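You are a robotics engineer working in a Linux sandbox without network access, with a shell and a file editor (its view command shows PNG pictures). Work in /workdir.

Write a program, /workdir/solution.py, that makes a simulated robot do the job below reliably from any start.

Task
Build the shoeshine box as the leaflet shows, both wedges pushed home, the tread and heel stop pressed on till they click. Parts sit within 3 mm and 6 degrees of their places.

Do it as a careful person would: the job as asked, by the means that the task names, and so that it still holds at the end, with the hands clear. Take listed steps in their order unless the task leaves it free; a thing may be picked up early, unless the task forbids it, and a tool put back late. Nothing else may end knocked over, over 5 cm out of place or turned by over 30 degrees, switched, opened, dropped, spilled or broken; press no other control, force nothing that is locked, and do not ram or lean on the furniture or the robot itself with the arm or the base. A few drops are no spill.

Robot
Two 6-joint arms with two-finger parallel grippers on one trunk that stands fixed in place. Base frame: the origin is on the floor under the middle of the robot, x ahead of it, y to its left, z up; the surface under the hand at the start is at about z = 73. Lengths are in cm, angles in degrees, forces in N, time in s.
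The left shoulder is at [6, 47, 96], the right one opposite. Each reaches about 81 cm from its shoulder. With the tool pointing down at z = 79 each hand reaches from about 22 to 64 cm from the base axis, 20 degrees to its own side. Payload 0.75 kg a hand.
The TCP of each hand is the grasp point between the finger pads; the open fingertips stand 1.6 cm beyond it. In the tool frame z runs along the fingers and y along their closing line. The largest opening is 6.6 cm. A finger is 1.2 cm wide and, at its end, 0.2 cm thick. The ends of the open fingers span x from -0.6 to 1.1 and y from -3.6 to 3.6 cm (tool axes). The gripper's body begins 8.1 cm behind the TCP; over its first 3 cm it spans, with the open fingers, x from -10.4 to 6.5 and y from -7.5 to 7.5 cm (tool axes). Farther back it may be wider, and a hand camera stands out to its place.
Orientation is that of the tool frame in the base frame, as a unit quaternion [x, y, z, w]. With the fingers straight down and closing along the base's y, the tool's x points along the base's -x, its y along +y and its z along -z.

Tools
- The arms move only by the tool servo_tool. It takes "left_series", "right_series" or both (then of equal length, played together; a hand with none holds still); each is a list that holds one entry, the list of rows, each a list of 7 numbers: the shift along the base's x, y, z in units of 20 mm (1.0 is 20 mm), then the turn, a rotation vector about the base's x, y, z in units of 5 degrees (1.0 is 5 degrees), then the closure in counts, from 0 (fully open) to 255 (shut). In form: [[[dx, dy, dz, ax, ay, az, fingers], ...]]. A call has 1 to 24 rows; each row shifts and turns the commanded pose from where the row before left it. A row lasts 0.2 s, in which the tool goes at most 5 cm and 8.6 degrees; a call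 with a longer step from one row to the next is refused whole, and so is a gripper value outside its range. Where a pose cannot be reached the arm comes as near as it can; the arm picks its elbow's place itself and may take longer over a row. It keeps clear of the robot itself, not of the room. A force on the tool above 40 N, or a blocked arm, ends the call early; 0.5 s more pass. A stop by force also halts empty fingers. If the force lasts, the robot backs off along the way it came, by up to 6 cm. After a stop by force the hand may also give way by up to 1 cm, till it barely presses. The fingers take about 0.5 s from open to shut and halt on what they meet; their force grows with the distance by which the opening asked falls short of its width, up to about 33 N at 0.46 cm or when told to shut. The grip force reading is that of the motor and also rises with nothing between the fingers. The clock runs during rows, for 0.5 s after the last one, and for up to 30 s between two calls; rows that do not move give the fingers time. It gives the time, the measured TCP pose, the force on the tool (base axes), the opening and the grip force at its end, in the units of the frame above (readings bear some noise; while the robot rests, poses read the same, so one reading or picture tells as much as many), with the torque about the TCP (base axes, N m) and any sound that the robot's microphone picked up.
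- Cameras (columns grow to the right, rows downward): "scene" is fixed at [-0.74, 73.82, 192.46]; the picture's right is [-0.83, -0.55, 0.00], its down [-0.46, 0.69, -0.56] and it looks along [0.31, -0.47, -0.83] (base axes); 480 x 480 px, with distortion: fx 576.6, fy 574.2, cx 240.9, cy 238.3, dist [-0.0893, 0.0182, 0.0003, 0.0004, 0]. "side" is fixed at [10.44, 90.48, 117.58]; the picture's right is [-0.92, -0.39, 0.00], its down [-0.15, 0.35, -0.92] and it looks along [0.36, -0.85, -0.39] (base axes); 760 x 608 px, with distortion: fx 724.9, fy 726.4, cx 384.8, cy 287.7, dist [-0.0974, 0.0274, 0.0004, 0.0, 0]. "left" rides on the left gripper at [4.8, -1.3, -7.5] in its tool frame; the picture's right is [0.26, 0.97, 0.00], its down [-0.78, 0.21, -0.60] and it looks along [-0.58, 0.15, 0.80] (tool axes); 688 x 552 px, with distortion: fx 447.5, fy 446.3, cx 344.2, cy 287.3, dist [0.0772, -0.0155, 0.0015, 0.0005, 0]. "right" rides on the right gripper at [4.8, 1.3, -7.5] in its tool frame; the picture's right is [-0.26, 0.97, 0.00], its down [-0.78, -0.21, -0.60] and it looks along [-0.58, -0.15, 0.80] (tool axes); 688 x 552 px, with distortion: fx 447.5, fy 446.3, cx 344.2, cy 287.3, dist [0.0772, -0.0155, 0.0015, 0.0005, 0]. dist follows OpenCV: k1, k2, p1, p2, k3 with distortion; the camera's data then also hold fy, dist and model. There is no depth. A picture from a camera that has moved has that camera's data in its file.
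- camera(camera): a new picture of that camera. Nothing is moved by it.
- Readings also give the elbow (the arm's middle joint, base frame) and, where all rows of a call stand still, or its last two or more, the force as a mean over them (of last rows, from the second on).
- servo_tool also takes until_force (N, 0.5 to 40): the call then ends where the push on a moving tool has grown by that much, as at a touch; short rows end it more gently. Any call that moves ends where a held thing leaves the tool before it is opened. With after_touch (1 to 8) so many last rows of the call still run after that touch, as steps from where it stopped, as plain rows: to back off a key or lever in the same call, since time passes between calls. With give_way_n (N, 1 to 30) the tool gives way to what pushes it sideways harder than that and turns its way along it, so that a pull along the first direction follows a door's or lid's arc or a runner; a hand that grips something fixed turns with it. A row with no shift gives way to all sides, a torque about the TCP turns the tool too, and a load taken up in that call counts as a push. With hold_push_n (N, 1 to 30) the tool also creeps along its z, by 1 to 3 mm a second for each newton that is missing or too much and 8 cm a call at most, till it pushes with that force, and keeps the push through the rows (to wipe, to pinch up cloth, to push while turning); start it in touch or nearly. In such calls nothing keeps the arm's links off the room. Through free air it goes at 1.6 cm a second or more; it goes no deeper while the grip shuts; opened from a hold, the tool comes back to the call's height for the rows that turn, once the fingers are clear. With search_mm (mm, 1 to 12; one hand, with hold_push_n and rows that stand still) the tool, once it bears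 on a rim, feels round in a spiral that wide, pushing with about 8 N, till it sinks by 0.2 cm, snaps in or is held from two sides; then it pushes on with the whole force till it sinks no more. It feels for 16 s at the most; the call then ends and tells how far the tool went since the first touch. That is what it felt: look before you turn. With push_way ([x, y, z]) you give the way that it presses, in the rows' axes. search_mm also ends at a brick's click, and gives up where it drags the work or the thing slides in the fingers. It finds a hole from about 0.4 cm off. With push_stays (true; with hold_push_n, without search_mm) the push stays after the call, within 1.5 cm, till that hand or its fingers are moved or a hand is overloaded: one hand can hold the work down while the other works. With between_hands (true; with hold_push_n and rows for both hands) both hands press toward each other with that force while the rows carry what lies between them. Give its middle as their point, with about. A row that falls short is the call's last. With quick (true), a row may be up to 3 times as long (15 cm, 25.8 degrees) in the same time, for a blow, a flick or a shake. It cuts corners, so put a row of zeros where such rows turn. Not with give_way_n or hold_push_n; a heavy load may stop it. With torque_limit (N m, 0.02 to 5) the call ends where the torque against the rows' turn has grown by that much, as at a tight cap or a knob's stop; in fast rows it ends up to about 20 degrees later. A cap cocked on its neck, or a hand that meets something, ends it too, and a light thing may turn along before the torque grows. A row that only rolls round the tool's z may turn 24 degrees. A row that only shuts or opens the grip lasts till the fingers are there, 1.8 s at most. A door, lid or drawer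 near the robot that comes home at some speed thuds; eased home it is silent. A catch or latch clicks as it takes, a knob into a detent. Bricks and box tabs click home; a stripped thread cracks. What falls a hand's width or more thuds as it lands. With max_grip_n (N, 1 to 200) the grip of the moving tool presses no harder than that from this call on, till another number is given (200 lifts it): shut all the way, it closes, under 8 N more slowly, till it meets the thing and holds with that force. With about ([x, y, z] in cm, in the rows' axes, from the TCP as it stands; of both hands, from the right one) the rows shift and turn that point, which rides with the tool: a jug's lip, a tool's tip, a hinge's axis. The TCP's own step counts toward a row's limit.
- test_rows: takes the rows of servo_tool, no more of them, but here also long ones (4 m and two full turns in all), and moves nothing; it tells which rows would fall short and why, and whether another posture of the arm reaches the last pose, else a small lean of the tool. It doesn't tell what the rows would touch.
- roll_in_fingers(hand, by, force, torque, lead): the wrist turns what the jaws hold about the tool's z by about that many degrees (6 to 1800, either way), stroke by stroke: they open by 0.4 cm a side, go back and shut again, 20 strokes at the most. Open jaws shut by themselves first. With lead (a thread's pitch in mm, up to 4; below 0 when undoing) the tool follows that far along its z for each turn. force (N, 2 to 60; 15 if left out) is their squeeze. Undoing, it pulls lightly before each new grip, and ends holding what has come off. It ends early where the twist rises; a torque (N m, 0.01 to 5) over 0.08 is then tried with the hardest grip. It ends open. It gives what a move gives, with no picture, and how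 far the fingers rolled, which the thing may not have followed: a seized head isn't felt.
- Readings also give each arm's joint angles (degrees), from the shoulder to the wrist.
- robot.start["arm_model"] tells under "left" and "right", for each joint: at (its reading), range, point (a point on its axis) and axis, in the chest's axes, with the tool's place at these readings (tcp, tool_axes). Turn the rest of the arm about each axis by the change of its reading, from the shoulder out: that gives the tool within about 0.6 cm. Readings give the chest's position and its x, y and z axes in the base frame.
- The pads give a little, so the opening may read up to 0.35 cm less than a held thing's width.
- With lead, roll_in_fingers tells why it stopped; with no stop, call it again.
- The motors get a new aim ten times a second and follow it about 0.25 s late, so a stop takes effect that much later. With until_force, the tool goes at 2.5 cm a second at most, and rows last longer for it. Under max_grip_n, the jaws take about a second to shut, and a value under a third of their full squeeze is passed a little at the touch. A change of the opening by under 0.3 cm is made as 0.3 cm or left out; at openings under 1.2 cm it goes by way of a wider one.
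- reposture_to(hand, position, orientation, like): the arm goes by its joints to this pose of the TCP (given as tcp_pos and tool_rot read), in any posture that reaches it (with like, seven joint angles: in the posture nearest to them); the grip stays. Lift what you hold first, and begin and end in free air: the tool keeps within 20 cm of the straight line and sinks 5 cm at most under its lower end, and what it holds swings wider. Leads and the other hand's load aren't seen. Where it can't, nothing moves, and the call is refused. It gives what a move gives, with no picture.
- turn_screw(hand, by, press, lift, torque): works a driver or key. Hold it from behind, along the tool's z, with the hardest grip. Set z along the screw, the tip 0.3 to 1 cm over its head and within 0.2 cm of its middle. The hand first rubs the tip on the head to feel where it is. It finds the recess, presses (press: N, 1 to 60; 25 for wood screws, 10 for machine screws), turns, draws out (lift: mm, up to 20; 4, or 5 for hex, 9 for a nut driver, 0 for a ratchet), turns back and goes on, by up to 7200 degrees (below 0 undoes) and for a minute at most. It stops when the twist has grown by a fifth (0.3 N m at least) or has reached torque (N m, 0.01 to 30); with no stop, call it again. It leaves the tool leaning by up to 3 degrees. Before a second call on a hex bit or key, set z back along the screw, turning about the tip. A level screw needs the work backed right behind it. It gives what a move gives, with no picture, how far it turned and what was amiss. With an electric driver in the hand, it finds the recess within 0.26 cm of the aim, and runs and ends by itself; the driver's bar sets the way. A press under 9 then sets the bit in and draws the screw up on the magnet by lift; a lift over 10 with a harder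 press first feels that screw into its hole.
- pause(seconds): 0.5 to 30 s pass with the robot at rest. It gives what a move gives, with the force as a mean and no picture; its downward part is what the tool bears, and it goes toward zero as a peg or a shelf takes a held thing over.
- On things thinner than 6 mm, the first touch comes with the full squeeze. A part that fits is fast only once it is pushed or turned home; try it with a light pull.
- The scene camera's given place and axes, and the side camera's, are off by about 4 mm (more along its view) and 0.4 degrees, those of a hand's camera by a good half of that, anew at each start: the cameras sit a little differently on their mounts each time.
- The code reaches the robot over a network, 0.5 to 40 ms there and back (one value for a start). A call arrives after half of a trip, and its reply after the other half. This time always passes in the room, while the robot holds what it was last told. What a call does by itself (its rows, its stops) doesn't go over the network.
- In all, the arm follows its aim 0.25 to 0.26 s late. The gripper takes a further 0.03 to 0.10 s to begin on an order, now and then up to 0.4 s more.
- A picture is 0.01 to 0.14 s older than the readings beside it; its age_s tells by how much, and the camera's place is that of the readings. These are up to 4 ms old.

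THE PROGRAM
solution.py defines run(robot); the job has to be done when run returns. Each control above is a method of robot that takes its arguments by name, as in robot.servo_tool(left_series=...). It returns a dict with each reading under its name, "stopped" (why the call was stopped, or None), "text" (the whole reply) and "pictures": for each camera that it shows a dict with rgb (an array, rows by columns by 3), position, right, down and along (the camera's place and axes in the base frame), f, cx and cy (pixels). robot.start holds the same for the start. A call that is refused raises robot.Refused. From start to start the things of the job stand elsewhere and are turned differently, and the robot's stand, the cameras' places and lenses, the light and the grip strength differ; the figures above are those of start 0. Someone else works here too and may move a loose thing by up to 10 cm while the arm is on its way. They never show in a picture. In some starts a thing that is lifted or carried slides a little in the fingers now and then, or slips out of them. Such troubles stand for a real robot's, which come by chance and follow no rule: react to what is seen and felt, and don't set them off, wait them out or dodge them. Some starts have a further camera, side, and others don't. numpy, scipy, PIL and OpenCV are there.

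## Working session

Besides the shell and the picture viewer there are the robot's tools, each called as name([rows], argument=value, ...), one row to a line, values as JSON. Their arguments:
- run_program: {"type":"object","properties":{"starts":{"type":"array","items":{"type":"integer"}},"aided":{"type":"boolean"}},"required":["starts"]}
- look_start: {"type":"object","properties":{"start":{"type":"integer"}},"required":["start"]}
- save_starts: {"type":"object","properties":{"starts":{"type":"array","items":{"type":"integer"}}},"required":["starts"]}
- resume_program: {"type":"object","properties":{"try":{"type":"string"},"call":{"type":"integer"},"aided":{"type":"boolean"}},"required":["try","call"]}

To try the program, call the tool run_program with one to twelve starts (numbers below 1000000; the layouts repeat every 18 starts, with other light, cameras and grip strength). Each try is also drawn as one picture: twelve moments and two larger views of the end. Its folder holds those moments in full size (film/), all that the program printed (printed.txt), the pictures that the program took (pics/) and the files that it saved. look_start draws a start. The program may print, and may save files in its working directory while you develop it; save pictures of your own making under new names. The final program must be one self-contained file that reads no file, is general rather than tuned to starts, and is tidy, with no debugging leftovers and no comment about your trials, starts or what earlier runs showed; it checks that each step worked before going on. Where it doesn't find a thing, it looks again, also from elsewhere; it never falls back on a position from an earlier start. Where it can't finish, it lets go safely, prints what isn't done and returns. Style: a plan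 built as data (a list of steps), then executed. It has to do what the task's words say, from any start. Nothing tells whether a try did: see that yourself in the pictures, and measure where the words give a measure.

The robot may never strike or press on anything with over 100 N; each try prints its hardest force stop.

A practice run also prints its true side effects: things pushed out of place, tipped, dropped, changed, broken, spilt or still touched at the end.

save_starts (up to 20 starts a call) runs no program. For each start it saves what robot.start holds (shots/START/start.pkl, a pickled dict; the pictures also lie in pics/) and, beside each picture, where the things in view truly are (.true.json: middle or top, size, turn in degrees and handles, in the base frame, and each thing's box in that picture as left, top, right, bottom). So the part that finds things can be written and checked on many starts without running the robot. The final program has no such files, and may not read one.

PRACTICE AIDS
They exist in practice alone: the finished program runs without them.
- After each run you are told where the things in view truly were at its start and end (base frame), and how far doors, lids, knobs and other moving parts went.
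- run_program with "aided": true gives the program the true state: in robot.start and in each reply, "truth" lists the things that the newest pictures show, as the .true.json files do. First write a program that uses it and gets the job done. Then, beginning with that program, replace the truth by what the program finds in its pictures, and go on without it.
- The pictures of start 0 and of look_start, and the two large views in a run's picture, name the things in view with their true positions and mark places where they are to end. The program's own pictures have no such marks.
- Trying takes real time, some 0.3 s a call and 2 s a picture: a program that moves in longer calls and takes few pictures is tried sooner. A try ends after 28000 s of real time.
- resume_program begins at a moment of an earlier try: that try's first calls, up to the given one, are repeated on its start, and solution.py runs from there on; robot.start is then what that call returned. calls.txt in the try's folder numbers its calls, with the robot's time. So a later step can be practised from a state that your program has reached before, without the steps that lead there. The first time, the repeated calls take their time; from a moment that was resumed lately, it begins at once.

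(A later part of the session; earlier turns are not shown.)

```bash
cd /workdir; python - <<'E'
p='src/15_body.py'; s=open(p).read()
s=s.replace("[(x, y, -8.3, 1.5) for x in (-2.1, -0.5, 1.2) for y in np.linspace(-6.4, 6.4, 7)]","[(x, y, -8.65, 1.2) for x in (-2.0, -0.5, 1.0) for y in np.linspace(-6.4, 6.4, 9)]")
open(p,'w').write(s)
p='src/40_planning.py'; s=open(p).read()
s=s.replace('''def grasps(closing, width, pads, lowest=None, leans=LEANS, down=-Z, gap=0.8, cost=0.0):
    """Grasps across one width at each pad point (x, y, z, cost), with every lean and both ways round."""
    return [Grasp(pointing(turn(closing, lean) @ down, sign''','''def grasps(closing, width, pads, lowest=None, leans=LEANS, gap=0.8, cost=0.0):
    """Grasps across one width at each pad point (x, y, z, cost), with every lean and both ways round."""
    return [Grasp(pointing(turn(closing, lean) @ -Z, sign''')
s=s.replace('''    SIDE: grasps(Y, 0.9, spaced((0, -1.5, 1.5, -6.5, 6.5), 5.4, 0.4)),''','''    SIDE: grasps(Y, 0.9, spaced((0, -1.5, 1.5, -6.5, 6.5), 5.4, 0.4))
    + grasps(Y, 0.9, spaced((0, -6.5, 6.5), 6.15, 0.4), gap=0.45, cost=2),''')
s=s.replace('''    BRIDGE: grasps(Y, 5.5, spaced((0, -1.5, 1.5, -3, 3), 0, 1), lowest=0.2),''','''    BRIDGE: grasps(Y, 5.5, spaced((0, -1.5, 1.5, -3, 3), 0, 1), lowest=0.3),''')
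s=s.replace('''STRIP_GRASPS = grasps(X, 1.84, spaced((-13.08, 13.08), 0, 0), lowest=0.5, leans=LEANS[3:-3], gap=0.35)''','''STRIP_GRASPS = [grasp for tilt in (0, -12, 12) for grasp in grasps(
    turn(Y, tilt) @ X, 1.84, [(x, y, 0, abs(y) / 4) for x in (-13.08, 13.08) for y in (0, -2, 2)],
    0.55, LEANS[2:-2:2], 0.35, abs(tilt) / 4)]''')
s=s.replace('''    pose = frame(np.c_[np.cross(closing, way), closing, way], pad)
''','''    way = unit(way - (way @ closing) * closing)
    pose = frame(np.c_[np.cross(closing, way), closing, way], pad)
''')
s=s.replace('''        pose[2, 3] += lowest - carry(pose, TIP_CORNERS)[:, 2].min()''','''        pose[2, 3] += lowest - carry(pose, TIP_CORNERS)[:, 2].min()
        pose[:2, 3] += (pad - carry(pose, PAD))[:2]''') if False else s
open(p,'w').write(s)
p='src/60_assembly.py'; s=open(p).read()
s=s.replace('''        along = np.maximum.accumulate(hold_costs(shop.scene, arm, STRIP_GRASPS, way[::2], [], things))
        costs = (along + 3 * np.arange(len(along))[::-1, None])[2:]
        last, g = np.unravel_index(costs.argmin(), costs.shape)
        best = min(best, (costs[last, g], arm, STRIP_GRASPS[g], 2 * last + 5), key=lambda option: option[0])''','''        first = hold_costs(shop.scene, arm, STRIP_GRASPS, way[:1], [], things)[0] + [grasp.cost for grasp in STRIP_GRASPS]
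        choices = [STRIP_GRASPS[g] for g in np.argsort(first)[:40]]
        along = np.maximum.accumulate(hold_costs(shop.scene, arm, choices, way[::2], [], things)) + [g.cost for g in choices]
        costs = (along + 3 * np.arange(len(along))[::-1, None])[2:]
        last, g = np.unravel_index(costs.argmin(), costs.shape)
        best = min(best, (costs[last, g], arm, choices[g], 2 * last + 5), key=lambda option: option[0])''')
s=s.replace("key=lambda option: option[0])[:60]:","key=lambda option: option[0])[:25]:")
open(p,'w').write(s)
p='src/55_making_room.py'; s=open(p).read()
s=s.replace("and firm(moved[-1].middle) > 2:","and firm(moved[-1].middle) > min(2, firm(part.middle) - 0.4):")
s=s.replace("(1.5, 2.2, 3, 4.5, 6, 9)","(1.5, 2.2, 3, 4.5, 6, 9, 13)")
open(p,'w').write(s)
E
bash /tmp/dryall.sh "[0,4,6,8,1,2,3]" "[10,13,14,17,9,11]"
```

```text
0 t70 site [41.  2.] 91, 9, RAKE brid, (inf|16), L:wedg 7, (inf|3), R:pill 1, (inf|3), R:pill 0, (inf|17), R:trea 12, drag l 0/13, ||, L:end  4, L:end  0, L:side 1, L:side 1, L:divi 2, L:divi 1, L:brid 3, L:wedg 6, R:wedg 5, R:pill 1, R:pill 1, (inf|inf), RAKE foot, R:foot 3, R:trea 5, (inf|16), R:heel 8, R:heel 5
4 t39 site [41.  3.] 91, 7, RAKE brid, site [41.  5.] 91, 8, (inf|7), L:wedg 3, (inf|7), R:trea 1, drag l 0/13, ||, L:end  2, L:end  0, L:side 1, L:side 2, L:divi 1, L:divi 1, L:brid 1, L:wedg 4, R:wedg 4, R:pill 2, R:pill 1, (inf|inf), RAKE foot, R:foot 3, R:trea 6, (inf|16), R:heel 8, R:heel 5
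6 t33 site [43.  2.] 96, 8, drag l 0/13, ||, L:end  5, L:end  0, L:side 1, L:side 0, L:divi 3, L:divi 1, L:brid 4, (inf|7), R:wedg 4, L:wedg 4, (inf|14), R:wedg 10, R:wedg 4, R:pill 2, R:pill 0, R:foot 3, R:trea 6, (inf|inf), FAIL no hand gets at the heel stop
8 t39 site [41.3 -4. ] 91, 27, (inf|4), R:brid 1, drag r 6/13, site [41.3 -2. ] 91, 9, drag r 0/13, ||, L:end  5, L:end  0, L:side 3, L:side 0, L:divi 5, L:divi 1, R:brid 3, (inf|8), R:wedg 4, L:wedg 4, R:wedg 3, R:pill 1, R:pill 0, (inf|5), R:trea 1, R:foot 3, R:trea 4, R:heel 6
1 t35 site [41.3  2. ] 91, 9, (inf|11), L:wedg 7, (inf|5), L:brid 2, drag l 0/13, ||, L:end  3, L:end  0, L:side 1, L:side 0, L:divi 2, L:divi 1, L:brid 2, L:wedg 4, R:wedg 4, R:pill 2, R:pill 2, R:foot 7, (16|14), R:trea 16, (inf|6), R:heel 1, R:heel 5
2 t46 site [41. -1.] 91, 12, (inf|43), R:wedg 3, (inf|14), R:heel 8, (inf|3), R:brid 1, drag l 1/13, ||, L:end  4, L:end  0, L:side 2, L:side 0, L:divi 3, L:divi 1, R:brid 1, (inf|8), R:wedg 4, L:wedg 4, R:wedg 3, R:pill 1, R:pill 0, (inf|16), R:trea 12, R:foot 4, R:trea 4, R:heel 5
3 t29 site [46.4 -1. ] 91, 36, (inf|6), R:trea 1, (inf|7), L:brid 3, drag r 1/13, ||, L:end  12, L:end  1, L:side 10, L:side 1, L:divi 8, L:divi 2, L:brid 3, (inf|11), R:wedg 5, L:wedg 5, R:wedg 3, R:pill 2, R:pill 0, R:foot 3, R:trea 5, R:heel 12
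10 t31 site [43.3  2. ] 91, 7, drag l 0/13, ||, L:end  6, L:end  0, L:side 2, L:side 0, L:divi 2, L:divi 1, (inf|6), R:trea 0, L:brid 5, (inf|7), R:wedg 4, L:wedg 4, R:wedg 7, R:pill 2, R:pill 3, R:foot 3, R:trea 5, (inf|44), R:heel 4, (inf|42), R:heel 2, (inf|13), R:heel 5, R:heel 5
13 t43 site [46.4  3. ] 91, 21, (inf|4), R:pill 1, (inf|12), R:trea 5, (inf|9), L:brid 2, drag l 1/13, ||, (inf|4), L:end  0, L:end  4, L:end  0, L:side 3, L:side 0, L:divi 3, L:divi 1, L:brid 6, (inf|8), R:wedg 4, L:wedg 4, R:wedg 4, R:pill 3, R:pill 1, R:foot 4, R:trea 7, (inf|14), R:heel 6, R:heel 5
14 t64 site [41.  5.] 86, 15, RAKE brid, site [43.  0.] 96, 21, (inf|12), L:wedg 8, (inf|5), R:trea 0, drag l 10/7, site [41.  4.] 91, 5, drag l 0/13, ||, L:end  3, L:end  0, L:side 2, (inf|9), L:side 9, L:side 0, L:divi 1, L:divi 1, L:brid 1, L:wedg 4, R:wedg 5, R:pill 2, R:pill 0, (inf|inf), FAIL no hand gets at the footrest
17 t40 site [41.  7.] 91, 7, RAKE brid, (inf|43), R:wedg 3, site [41.  4.] 91, 6, (inf|13), L:wedg 6, drag l 0/13, ||, L:end  3, L:end  0, L:side 1, L:side 2, L:divi 1, L:divi 1, L:brid 2, L:wedg 4, R:wedg 5, R:pill 2, R:pill 1, (inf|8), R:trea 2, R:foot 3, R:trea 5, R:heel 7
9 t42 site [41.  4.] 91, 6, RAKE brid, (inf|5), R:trea 0, drag l 0/13, ||, L:end  3, L:end  0, L:side 1, L:side 1, L:divi 1, L:divi 1, L:brid 2, (inf|7), R:wedg 3, L:wedg 4, R:wedg 3, R:pill 2, R:pill 2, R:foot 3, R:trea 5, R:heel 3
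11 t59 site [41. -1.] 86, 14, (inf|1), R:pill 0, (inf|2), R:pill 0, drag r 2/13, site [41.  0.] 91, 5, drag r 0/13, ||, L:end  3, L:end  0, L:side 2, L:side 0, L:divi 3, L:divi 1, R:brid 2, (inf|15), R:wedg 11, L:wedg 4, R:wedg 4, R:pill 1, R:pill 0, R:foot 3, R:trea 6, R:heel 5
```

```bash
cd /workdir; cat > src/65_pressing.py <<'E'


# ---------------------------------------------------------------- pressing parts home

PRESS_POINTS = {WEDGE: (-2.8, 0, 0.85), TREAD: (0, 0, 0.8), HEEL: (0, 0, 1.4)}


@dataclass
class Push:
    """Shut fingertips that push along a way from the pose in which they touch."""
    arm: Arm
    touch: np.ndarray
    way: np.ndarray
    bias: np.ndarray = field(default_factory=lambda: np.zeros(3))

    @property
    def gone(self):
        """How far the fingertips are from where they touched."""
        return carry(self.arm.tool, TIP * Z) - carry(self.touch, TIP * Z)


def poised(shop, spots, far):
    """Sets a hand's shut fingertips just before each spot (a part and a point of it), the left hand further left."""
    spots = sorted(spots, key=lambda spot: -carry(spot[0].pose, spot[1])[1])
    best = (np.inf,)
    for arms in [shop.arms] if len(spots) == 2 else [[arm] for arm in shop.arms]:
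        total, pushes, obstacle = 0, [], None
        for arm, (part, point) in zip(arms, spots):
            way = part.pose[:3, :3] @ JOINTS[part.kind].way
            cost, touch = best_poke(shop.scene, arm, part, carry(part.pose, point), way, far, obstacle)
            total += cost
            if touch is not None:
                pushes.append(Push(arm, touch, way))
                obstacle = bulk(arm, arm.solve(np.array([touch, backed(shifted(touch, -1.2 * way))]))).reshape(-1, 4)
        best = min(best, (total, pushes), key=lambda option: option[0])
    if np.isinf(best[0]):
        raise Trouble(f"no fingertip gets at the {spots[0][0].kind.name}")
    for push in best[1]:
        note(" poke", push.arm.side, best[0], push.touch[:3, 2], push.touch[:3, 1], push.arm.solve(push.touch))
        shop.rig.grip(push.arm, 0)
        shop.travel(push.arm, backed(shifted(push.touch, -1.2 * push.way)))
    for push in best[1]:
        shop.rig.settle(push.arm, shifted(push.touch, -1.2 * push.way), within=(0.15, 0.15, 0.15), step=0.8)
    return best[1]


def press(shop, spots, force, far):
    """Pushes on the spots all at once, harder step by step, till each hand feels the force or has gone far."""
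    rig, pushes = shop.rig, poised(shop, spots, far)
    depths, heard = np.full(len(pushes), -0.6), len(rig.heard)
    try:
        for _ in range(24):
            aims = {push.arm: push.arm.aims_along(push.arm.solve(shifted(push.touch, depth * push.way + push.bias))[None], 1)
                    for push, depth in zip(pushes, depths)}
            if rig.play(aims):
                break
            felt = np.array([-push.way @ rig.reply[push.arm.side + "_wrist_force"] for push in pushes])
            gone = np.array([push.gone @ push.way for push in pushes])
            note("  press", depths, gone, felt, [push.gone for push in pushes], [rig.reply[push.arm.side + "_wrist_force"] for push in pushes], rig.heard[heard:])
            going = (felt < force) & (gone < far + 1) & (depths - gone < 3)
            if not going.any():
                break
            depths += going * np.clip((force + 4 - felt) / 50, 0.1, 0.3)
            for push, along in zip(pushes, gone):
                push.bias -= 0.6 * (push.gone - along * push.way)
    finally:
        for push, depth in zip(pushes, depths):
            push.touch = shifted(push.arm.tool, -1.0 * push.way)
        rig.play({push.arm: push.arm.aims_along(rig.line(push.arm, push.touch, 0.5), 1) for push in pushes})
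        for push in pushes:
            rig.slide(push.arm, backed(push.touch), 0.8)
    return rig.heard[heard:]


def press_home(shop, *kinds):
    parts = [thing for thing in shop.box if thing.kind in kinds]
    press(shop, [(part, PRESS_POINTS[part.kind]) for part in parts], 28, 1.0)
    for part in parts:
        misfit(shop, part)
        part.home = True
E
cat > src/70_plan.py <<'E'


# ---------------------------------------------------------------- the plan

@dataclass
class Step:
    name: str
    do: callable
    done: callable


def mounting(kind):
    return [Step(f"put in the {kind.name}" + f" no. {k + 1}" * (kind.count > 1),
                 lambda shop, seat=seat: mount(shop, kind, seat),
                 lambda shop, seat=seat: seated(shop, seat)) for k, seat in enumerate(SEATS[kind])]


def pressing(name, *kinds):
    return Step(name, lambda shop: press_home(shop, *kinds),
                lambda shop: sum(thing.home for thing in shop.box if thing.kind in kinds) == sum(kind.count for kind in kinds))


PLAN = [
    Step("find the kit", Workshop.first_survey, lambda shop: shop.scene.surroundings),
    Step("lay the floor ready", lay_floor, lambda shop: shop.box),
    *mounting(END),
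    *mounting(SIDE),
    *mounting(DIVIDER),
    *mounting(BRIDGE),
    *mounting(WEDGE),
    pressing("push the wedges home", WEDGE),
    *mounting(PILLAR),
    *mounting(FOOTREST),
    *mounting(TREAD),
    *mounting(HEEL),
    pressing("press on the tread and the heel stop", TREAD, HEEL),
]
PATIENCE = 4


def execute(shop):
    """Does the first step that is not done, again and again. After trouble it takes stock and tries anew."""
    failures, unsure = dict.fromkeys([step.name for step in PLAN], 0), False
    while step := next((step for step in PLAN if not step.done(shop)), None):
        checkpoint(shop, step.name)
        try:
            if unsure and shop.scene.surroundings:
                shop.take_stock()
            else:
                step.do(shop)
            unsure = False
        except Trouble as trouble:
            print(f"{step.name}: {trouble}")
            note(traceback.format_exc(-4))
            failures[step.name], unsure = failures[step.name] + 1, True
            if failures[step.name] > PATIENCE:
                return


def run(robot):
    shop = Workshop(robot)
    execute(shop)
    for arm in shop.arms:
        shop.park(arm)
    for step in PLAN:
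        if not step.done(shop):
            print("not done:", step.name)
E
python - <<'E'
p='/workdir/src/10_parts.py'; s=open(p).read()
s=s.replace("    seat: np.ndarray = field(default=None, repr=False)\n","    seat: np.ndarray = None\n    home: bool = False\n")
open(p,'w').write(s)
p='/workdir/src/50_workshop.py'; s=open(p).read()
s=s.replace('''    def survey(self):
        """Looks over the whole table again with the hands that are free, and takes stock of everything."""
        views = []
        for arm in self.arms:
            self.park(arm)
''','''    def take_stock(self):
        """Looks over the whole table again with the hands that are free, and finds everything anew."""
        views = []
        for arm in self.arms:
            if arm.held and arm.opening < arm.grip.width - 0.6:
                arm.held = None
            self.park(arm)
''')
s=s.replace('''def note(*words):
    pass


''','')
open(p,'w').write(s)
p='/workdir/dev/hooks.py'; s=open(p).read()
s=s.replace("        if isinstance(o,Log): return 'R'\n","        if isinstance(o,Log): return 'R'\n        if isinstance(o,np.ndarray) and id(o) in SEATID: return SEATID[id(o)]\n")
s=s.replace("class P(pickle","SEATID={id(q):'S%d%s'%(i,k.name) for k,qs in SEATS.items() for i,q in enumerate(qs)}\nclass P(pickle")
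s=s.replace("return KINDS[i[1:]] if i[0]=='K' else","return SEATS[KINDS[i[2:]]][int(i[1])] if i[0]=='S' else KINDS[i[1:]] if i[0]=='K' else")
open(p,'w').write(s)
E
cat > dev/main.py <<'E'
_Workshop=Workshop
def run(robot):
    shop,label=begin(robot,globals().get('RESUME'))
    try:
        execute(shop); checkpoint(shop,'end')
        for arm in shop.arms: shop.park(arm)
        print('NOT DONE',[s.name for s in PLAN if not s.done(shop)])
    except Exception: traceback.print_exc(file=sys.stdout)
E
cat > dev/b.sh <<'E'
# usage: b.sh "python statements for /tmp/opt.py"
cd /workdir; echo -e "$1" > /tmp/opt.py; python dev/build.py dev/logw.py dev/hooks.py dev/main.py /tmp/opt.py
E
bash dev/b.sh "PATIENCE=0"
```

```text
(no output)
```

run_program(starts=[9,7], aided=true)

```text
start 9: the program ran to its end; ended at 207 s after 80 calls; force stops 0; side effects: none; picture: runs/013_start9/film.png
truly, at the start (base frame, cm): box floor middle [48.0, 9.0, 73.8], turned -103.0 degrees; red side board middle [30.5, 39.6, 77.3], turned -86.0 degrees; red side board middle [35.9, 40.0, 77.3], turned -86.0 degrees; divider middle [41.3, 40.3, 77.3], turned -86.0 degrees; divider middle [46.7, 40.7, 77.3], turned -86.0 degrees; end board middle [52.1, 41.0, 83.2], turned -86.0 degrees; end board middle [57.4, 41.4, 83.2], turned -86.0 degrees; bridge board middle [25.3, 6.0, 73.7], turned -88.0 degrees; red wedge middle [34.6, -26.1, 73.8], turned -106.0 degrees; pillar middle [35.4, -13.4, 75.8], turned 41.0 degrees; red wedge middle [34.8, -35.0, 73.8], turned 60.0 degrees; pillar middle [57.4, -10.0, 75.8], turned 42.0 degrees; footrest middle [27.5, -29.0, 73.6], turned -90.0 degrees; brass heel stop middle [54.7, -23.3, 75.1], turned 149.0 degrees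; rubber tread middle [34.4, -5.1, 73.8], turned -1.0 degrees; board stand middle [44.0, 40.5, 74.6], turned -86.0 degrees
truly, at the end (base frame, cm): box floor middle [48.0, 9.0, 73.8], turned -103.0 degrees; red side board middle [30.5, 39.6, 77.3], turned -86.0 degrees; red side board middle [35.9, 40.0, 77.3], turned -86.0 degrees; divider middle [41.3, 40.3, 77.3], turned -86.0 degrees; divider middle [46.7, 40.7, 77.3], turned -86.0 degrees; end board middle [52.1, 41.0, 83.2], turned -86.0 degrees; end board middle [57.4, 41.4, 83.2], turned -86.0 degrees; bridge board middle [25.3, 6.0, 73.7], turned -88.0 degrees; red wedge middle [34.6, -26.1, 73.8], turned -106.0 degrees; pillar middle [27.1, -15.0, 75.8], turned 40.0 degrees; red wedge middle [34.8, -35.0, 73.8], turned 60.0 degrees; pillar middle [57.4, -10.0, 75.8], turned 42.0 degrees; footrest middle [27.5, -29.0, 73.6], turned -90.0 degrees; brass heel stop middle [54.7, -23.3, 75.1], turned 149.0 degrees; rubber tread middle [34.4, -5.1, 73.8], turned -1.0 degrees; timer knob middle [29.5, 63.0, 73.9], turned -40.0 degrees

start 7: the program ran to its end; ended at 301 s after 113 calls; force stops 1, the hardest at 40 N; side effects: none; picture: runs/013_start7/film.png
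truly, at the start (base frame, cm): box floor middle [46.3, -1.5, 73.8], turned -101.0 degrees; red side board middle [27.4, 33.6, 77.3], turned -107.0 degrees; red side board middle [32.5, 32.0, 77.3], turned -107.0 degrees; divider middle [37.7, 30.4, 77.3], turned -107.0 degrees; divider middle [42.9, 28.8, 77.3], turned -107.0 degrees; end board middle [48.0, 27.3, 83.2], turned -107.0 degrees; end board middle [53.2, 25.7, 83.2], turned -107.0 degrees; bridge board middle [27.7, -4.0, 73.7], turned -87.0 degrees; red wedge middle [31.8, -46.7, 73.8], turned 135.0 degrees; pillar middle [31.2, -25.0, 75.8], turned 79.0 degrees; red wedge middle [29.8, -37.5, 73.8], turned -108.0 degrees; pillar middle [54.8, -22.3, 75.8], turned -68.0 degrees; footrest middle [23.7, -34.9, 73.6], turned 89.0 degrees; brass heel stop middle [43.5, -13.0, 75.4], turned -151.0 degrees; rubber tread middle [37.3, 1.4, 74.6], turned 36.0 degrees; board stand middle [40.3, 29.6, 74.6], turned -107.0 degrees
truly, at the end (base frame, cm): box floor middle [46.3, -1.5, 73.8], turned -101.0 degrees; red side board middle [27.4, 33.6, 77.3], turned -107.0 degrees; red side board middle [32.5, 32.0, 77.3], turned -107.0 degrees; divider middle [37.7, 30.4, 77.3], turned -107.0 degrees; divider middle [42.9, 28.8, 77.3], turned -107.0 degrees; end board middle [48.0, 27.3, 83.2], turned -107.0 degrees; end board middle [53.2, 25.7, 83.2], turned -107.0 degrees; bridge board middle [27.7, -4.0, 73.7], turned -87.0 degrees; red wedge middle [31.8, -46.7, 73.8], turned 135.0 degrees; pillar middle [31.2, -25.0, 75.8], turned 79.0 degrees; red wedge middle [29.8, -37.5, 73.8], turned -108.0 degrees; pillar middle [54.8, -22.3, 75.8], turned -68.0 degrees; footrest middle [23.7, -34.9, 73.6],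 turned 89.0 degrees; brass heel stop middle [44.1, -20.9, 73.7], turned 90.0 degrees; rubber tread middle [37.3, 1.4, 74.6], turned 36.0 degrees; board stand middle [40.3, 29.6, 74.6], turned -107.0 degrees
```

```bash
cd /workdir; wc -l src/*; cat runs/013_start9/out.txt | tail -80
```

```text
   162 src/00_geometry.py
   190 src/10_parts.py
    68 src/15_body.py
   331 src/20_vision.py
   292 src/25_finding.py
   144 src/30_motion.py
   253 src/40_planning.py
   232 src/50_workshop.py
   206 src/55_making_room.py
   336 src/60_assembly.py
    80 src/65_pressing.py
    67 src/70_plan.py
  2361 total
   0 ==== checkpoint find the kit clock 0.0 cpu 1
  56    found side board 0.87 [30.33 39.64 77.08] [-0. -0.  1.]
  56    found floor 0.92 [47.85  9.07 73.57] [ 0. -0.  1.]
  56    found bridge 0.9 [25.22  6.05 73.46] [0. 0. 1.]
  56    found fittings board 0.83 [ 49.85 -27.25  73.83] [-0. -0.  1.]
  56    found footrest 0.83 [ 27.44 -28.91  73.45] [ 0. -0.  1.]
  56    found wedge 0.91 [ 34.64 -26.15  73.78] [0. 0. 1.]
  56    found wedge 0.92 [ 34.86 -35.01  73.78] [-0. -0.  1.]
  56    found pillar 0.77 [ 35.32 -13.39  75.72] [-0.  0.  1.]
  56    found pillar 0.73 [ 57.42 -10.03  75.7 ] [-0. -0.  1.]
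  56    found heel stop 0.62 [ 54.69 -23.36  75.04] [0. 1. 0.]
  56    found tread 0.95 [34.32 -5.11 73.65] [0. 0. 1.]
  56 ==== checkpoint lay the floor ready clock 110.3 cpu 63
  65    hint floor 0.84 [-0.03  0.05 -0.04]
  65 site 6.15 [41.  4.] 91.0 from [47.91  9.08] -102.46 to -89.0 False
  72    hint bridge 0.87 [-0.01  0.04 -0.02]
  72  rake bridge right [ 1.5   0.06 -0.  ]
lay the floor ready: the right arm stopped: right hand out of reach, approached as far as the arm can
  75 Traceback (most recent call last):
  File "solution.py", line 1809, in rake
    shop.travel(arm, backed(start))
    ~~~~~~~~~~~^^^^^^^^^^^^^^^^^^^^
  File "solution.py", line 1486, in travel
    if not (self.go(arm, arm.solve(tool), 1) or (self.go(other, PARK) and self.go(arm, arm.solve(tool), 1))):
            ~~~~~~~^^^^^^^^^^^^^^^^^^^^^^^^^
  File "solution.py", line 1479, in go
    self.rig.follow(arm, path, dwell)
    ~~~~~~~~~~~~~~~^^^^^^^^^^^^^^^^^^
  File "solution.py", line 1162, in follow
    raise Trouble(f"the {arm.side} arm stopped: {short}")
<run_path>.Trouble: the right arm stopped: right hand out of reach, approached as far as the arm can

  75 ==== checkpoint end clock 193.8 cpu 71
NOT DONE ['lay the floor ready', 'put in the end board no. 1', 'put in the end board no. 2', 'put in the side board no. 1', 'put in the side board no. 2', 'put in the divider no. 1', 'put in the divider no. 2', 'put in the bridge', 'put in the wedge no. 1', 'put in the wedge no. 2', 'push the wedges home', 'put in the pillar no. 1', 'put in the pillar no. 2', 'put in the footrest', 'put in the tread', 'put in the heel stop', 'press on the tread and the heel stop']
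```

```bash
cd /workdir; cat runs/013_start7/out.txt | tail -80
```

```text
   0 ==== checkpoint find the kit clock 0.0 cpu 1
  56    found side board 0.87 [26.95 34.04 77.06] [ 0. -0.  1.]
  56    found floor 0.88 [46.25 -0.82 73.44] [ 0. -0.  1.]
  56    found bridge 0.93 [27.72 -3.57 73.41] [0. 0. 1.]
  56    found fittings board 0.82 [ 47.05 -35.35  73.78] [ 0. -0.  1.]
  56    found footrest 0.82 [ 24.23 -34.59  73.45] [0. 0. 1.]
  56    found wedge 0.88 [ 30.47 -37.08  73.78] [-0.  0.  1.]
  56    found wedge 0.91 [ 32.6  -46.3   73.81] [-0.  0.  1.]
  56    found pillar 0.78 [ 31.66 -24.48  75.73] [-0.  0.  1.]
  56    found pillar 0.73 [ 55.23 -21.46  75.72] [-0.  0.  1.]
  56    found heel stop 0.49 [ 43.66 -12.29  75.36] [-0.  1. -0.]
  56    found tread 0.84 [37.4   1.96 74.48] [-0.4   0.3   0.87]
  56 ==== checkpoint lay the floor ready clock 109.4 cpu 59
  65    hint floor 0.85 [ 0.05  0.04 -0.01]
  65 site 8.28 [42.  2.] 91.0 from [46.5  -0.78] -100.11 to -89.0 False
  65 move aside heel stop [ 43.66 -12.29  75.36]
  73    hint heel stop 0.57 [ 0.3  -0.06  0.04]
  73    found heel stop 0.57 [ 43.95 -12.34  75.41] [-0.    1.   -0.03]
  73  direct inf stop 5.11 [ 44.48 -19.99  73.64]
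  73  grasp right heel stop 0.17 4.0 [-0.03  0.01 -1.  ] [ 0.  0. -1.] [ 34.08  41.03  90.38  -0.83  51.34 -56.45]
  77   fit heel stop 1 views 1 seen 88 support 0.45 [-0.07 -0.01  0.01 -0.08  0.02  0.14]
  82   at grasp [ 0.04  0.06 -0.08  0.07 -0.09 -0.09]
  83   closed 3.89 4.0 [ 0.03  0.05 -0.08  0.07 -0.09 -0.09]
  87   fit heel stop 1 views 1 seen 71 support 0.68 [ 0.02  0.12  0.04  5.94 -0.49  0.1 ]
  99    hint heel stop 0.68 [0.02 0.05 0.02]
  99    found heel stop 0.68 [ 44.51 -20.22  73.67] [-0.  1. -0.]
  99 site 6.78 [42.  2.] 91.0 from [46.5  -0.78] -100.11 to -89.0 False
  99 move aside tread [37.4   1.96 74.48]
 110    hint tread 0.7 [-0.06 -0.02 -0.  ]
 110    found tread 0.71 [37.39  1.97 74.51] [-0.4   0.3   0.87]
 110  direct inf stop 8.2 [ 43.12 -30.9   75.4 ]
 110  grasp right tread 3.18 4.4 [ 0.59  0.04 -0.81] [ 0.   -0.13 -0.99] [ 26.75  31.61 104.27  -9.94  50.58 -58.27]
lay the floor ready: the right arm stopped: right hand out of reach, approached as far as the arm can
 112 Traceback (most recent call last):
  File "solution.py", line 1626, in reach_for
    self.travel(arm, backed(thing.pose @ grasp.pose))
    ~~~~~~~~~~~^^^^^^^^^^^^^^^^^^^^^^^^^^^^^^^^^^^^^^
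  File "solution.py", line 1486, in travel
    if not (self.go(arm, arm.solve(tool), 1) or (self.go(other, PARK) and self.go(arm, arm.solve(tool), 1))):
            ~~~~~~~^^^^^^^^^^^^^^^^^^^^^^^^^
  File "solution.py", line 1479, in go
    self.rig.follow(arm, path, dwell)
    ~~~~~~~~~~~~~~~^^^^^^^^^^^^^^^^^^
  File "solution.py", line 1162, in follow
    raise Trouble(f"the {arm.side} arm stopped: {short}")
<run_path>.Trouble: the right arm stopped: right hand out of reach, approached as far as the arm can

 112 ==== checkpoint end clock 299.6 cpu 81
Traceback (most recent call last):
  File "solution.py", line 2427, in run
    for arm in shop.arms: shop.park(arm)
                          ~~~~~~~~~^^^^^
  File "solution.py", line 1490, in park
    if np.abs(arm.q - PARK).max() > 8 and not self.go(arm, PARK):
                                              ~~~~~~~^^^^^^^^^^^
  File "solution.py", line 1479, in go
    self.rig.follow(arm, path, dwell)
    ~~~~~~~~~~~~~~~^^^^^^^^^^^^^^^^^^
  File "solution.py", line 1162, in follow
    raise Trouble(f"the {arm.side} arm stopped: {short}")
<run_path>.Trouble: the left arm stopped: stopped in row 5 (left hand): the force on the tool passed its limit at 40 N (the readings are from after the stop); the commanded pose is now the measured one
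```

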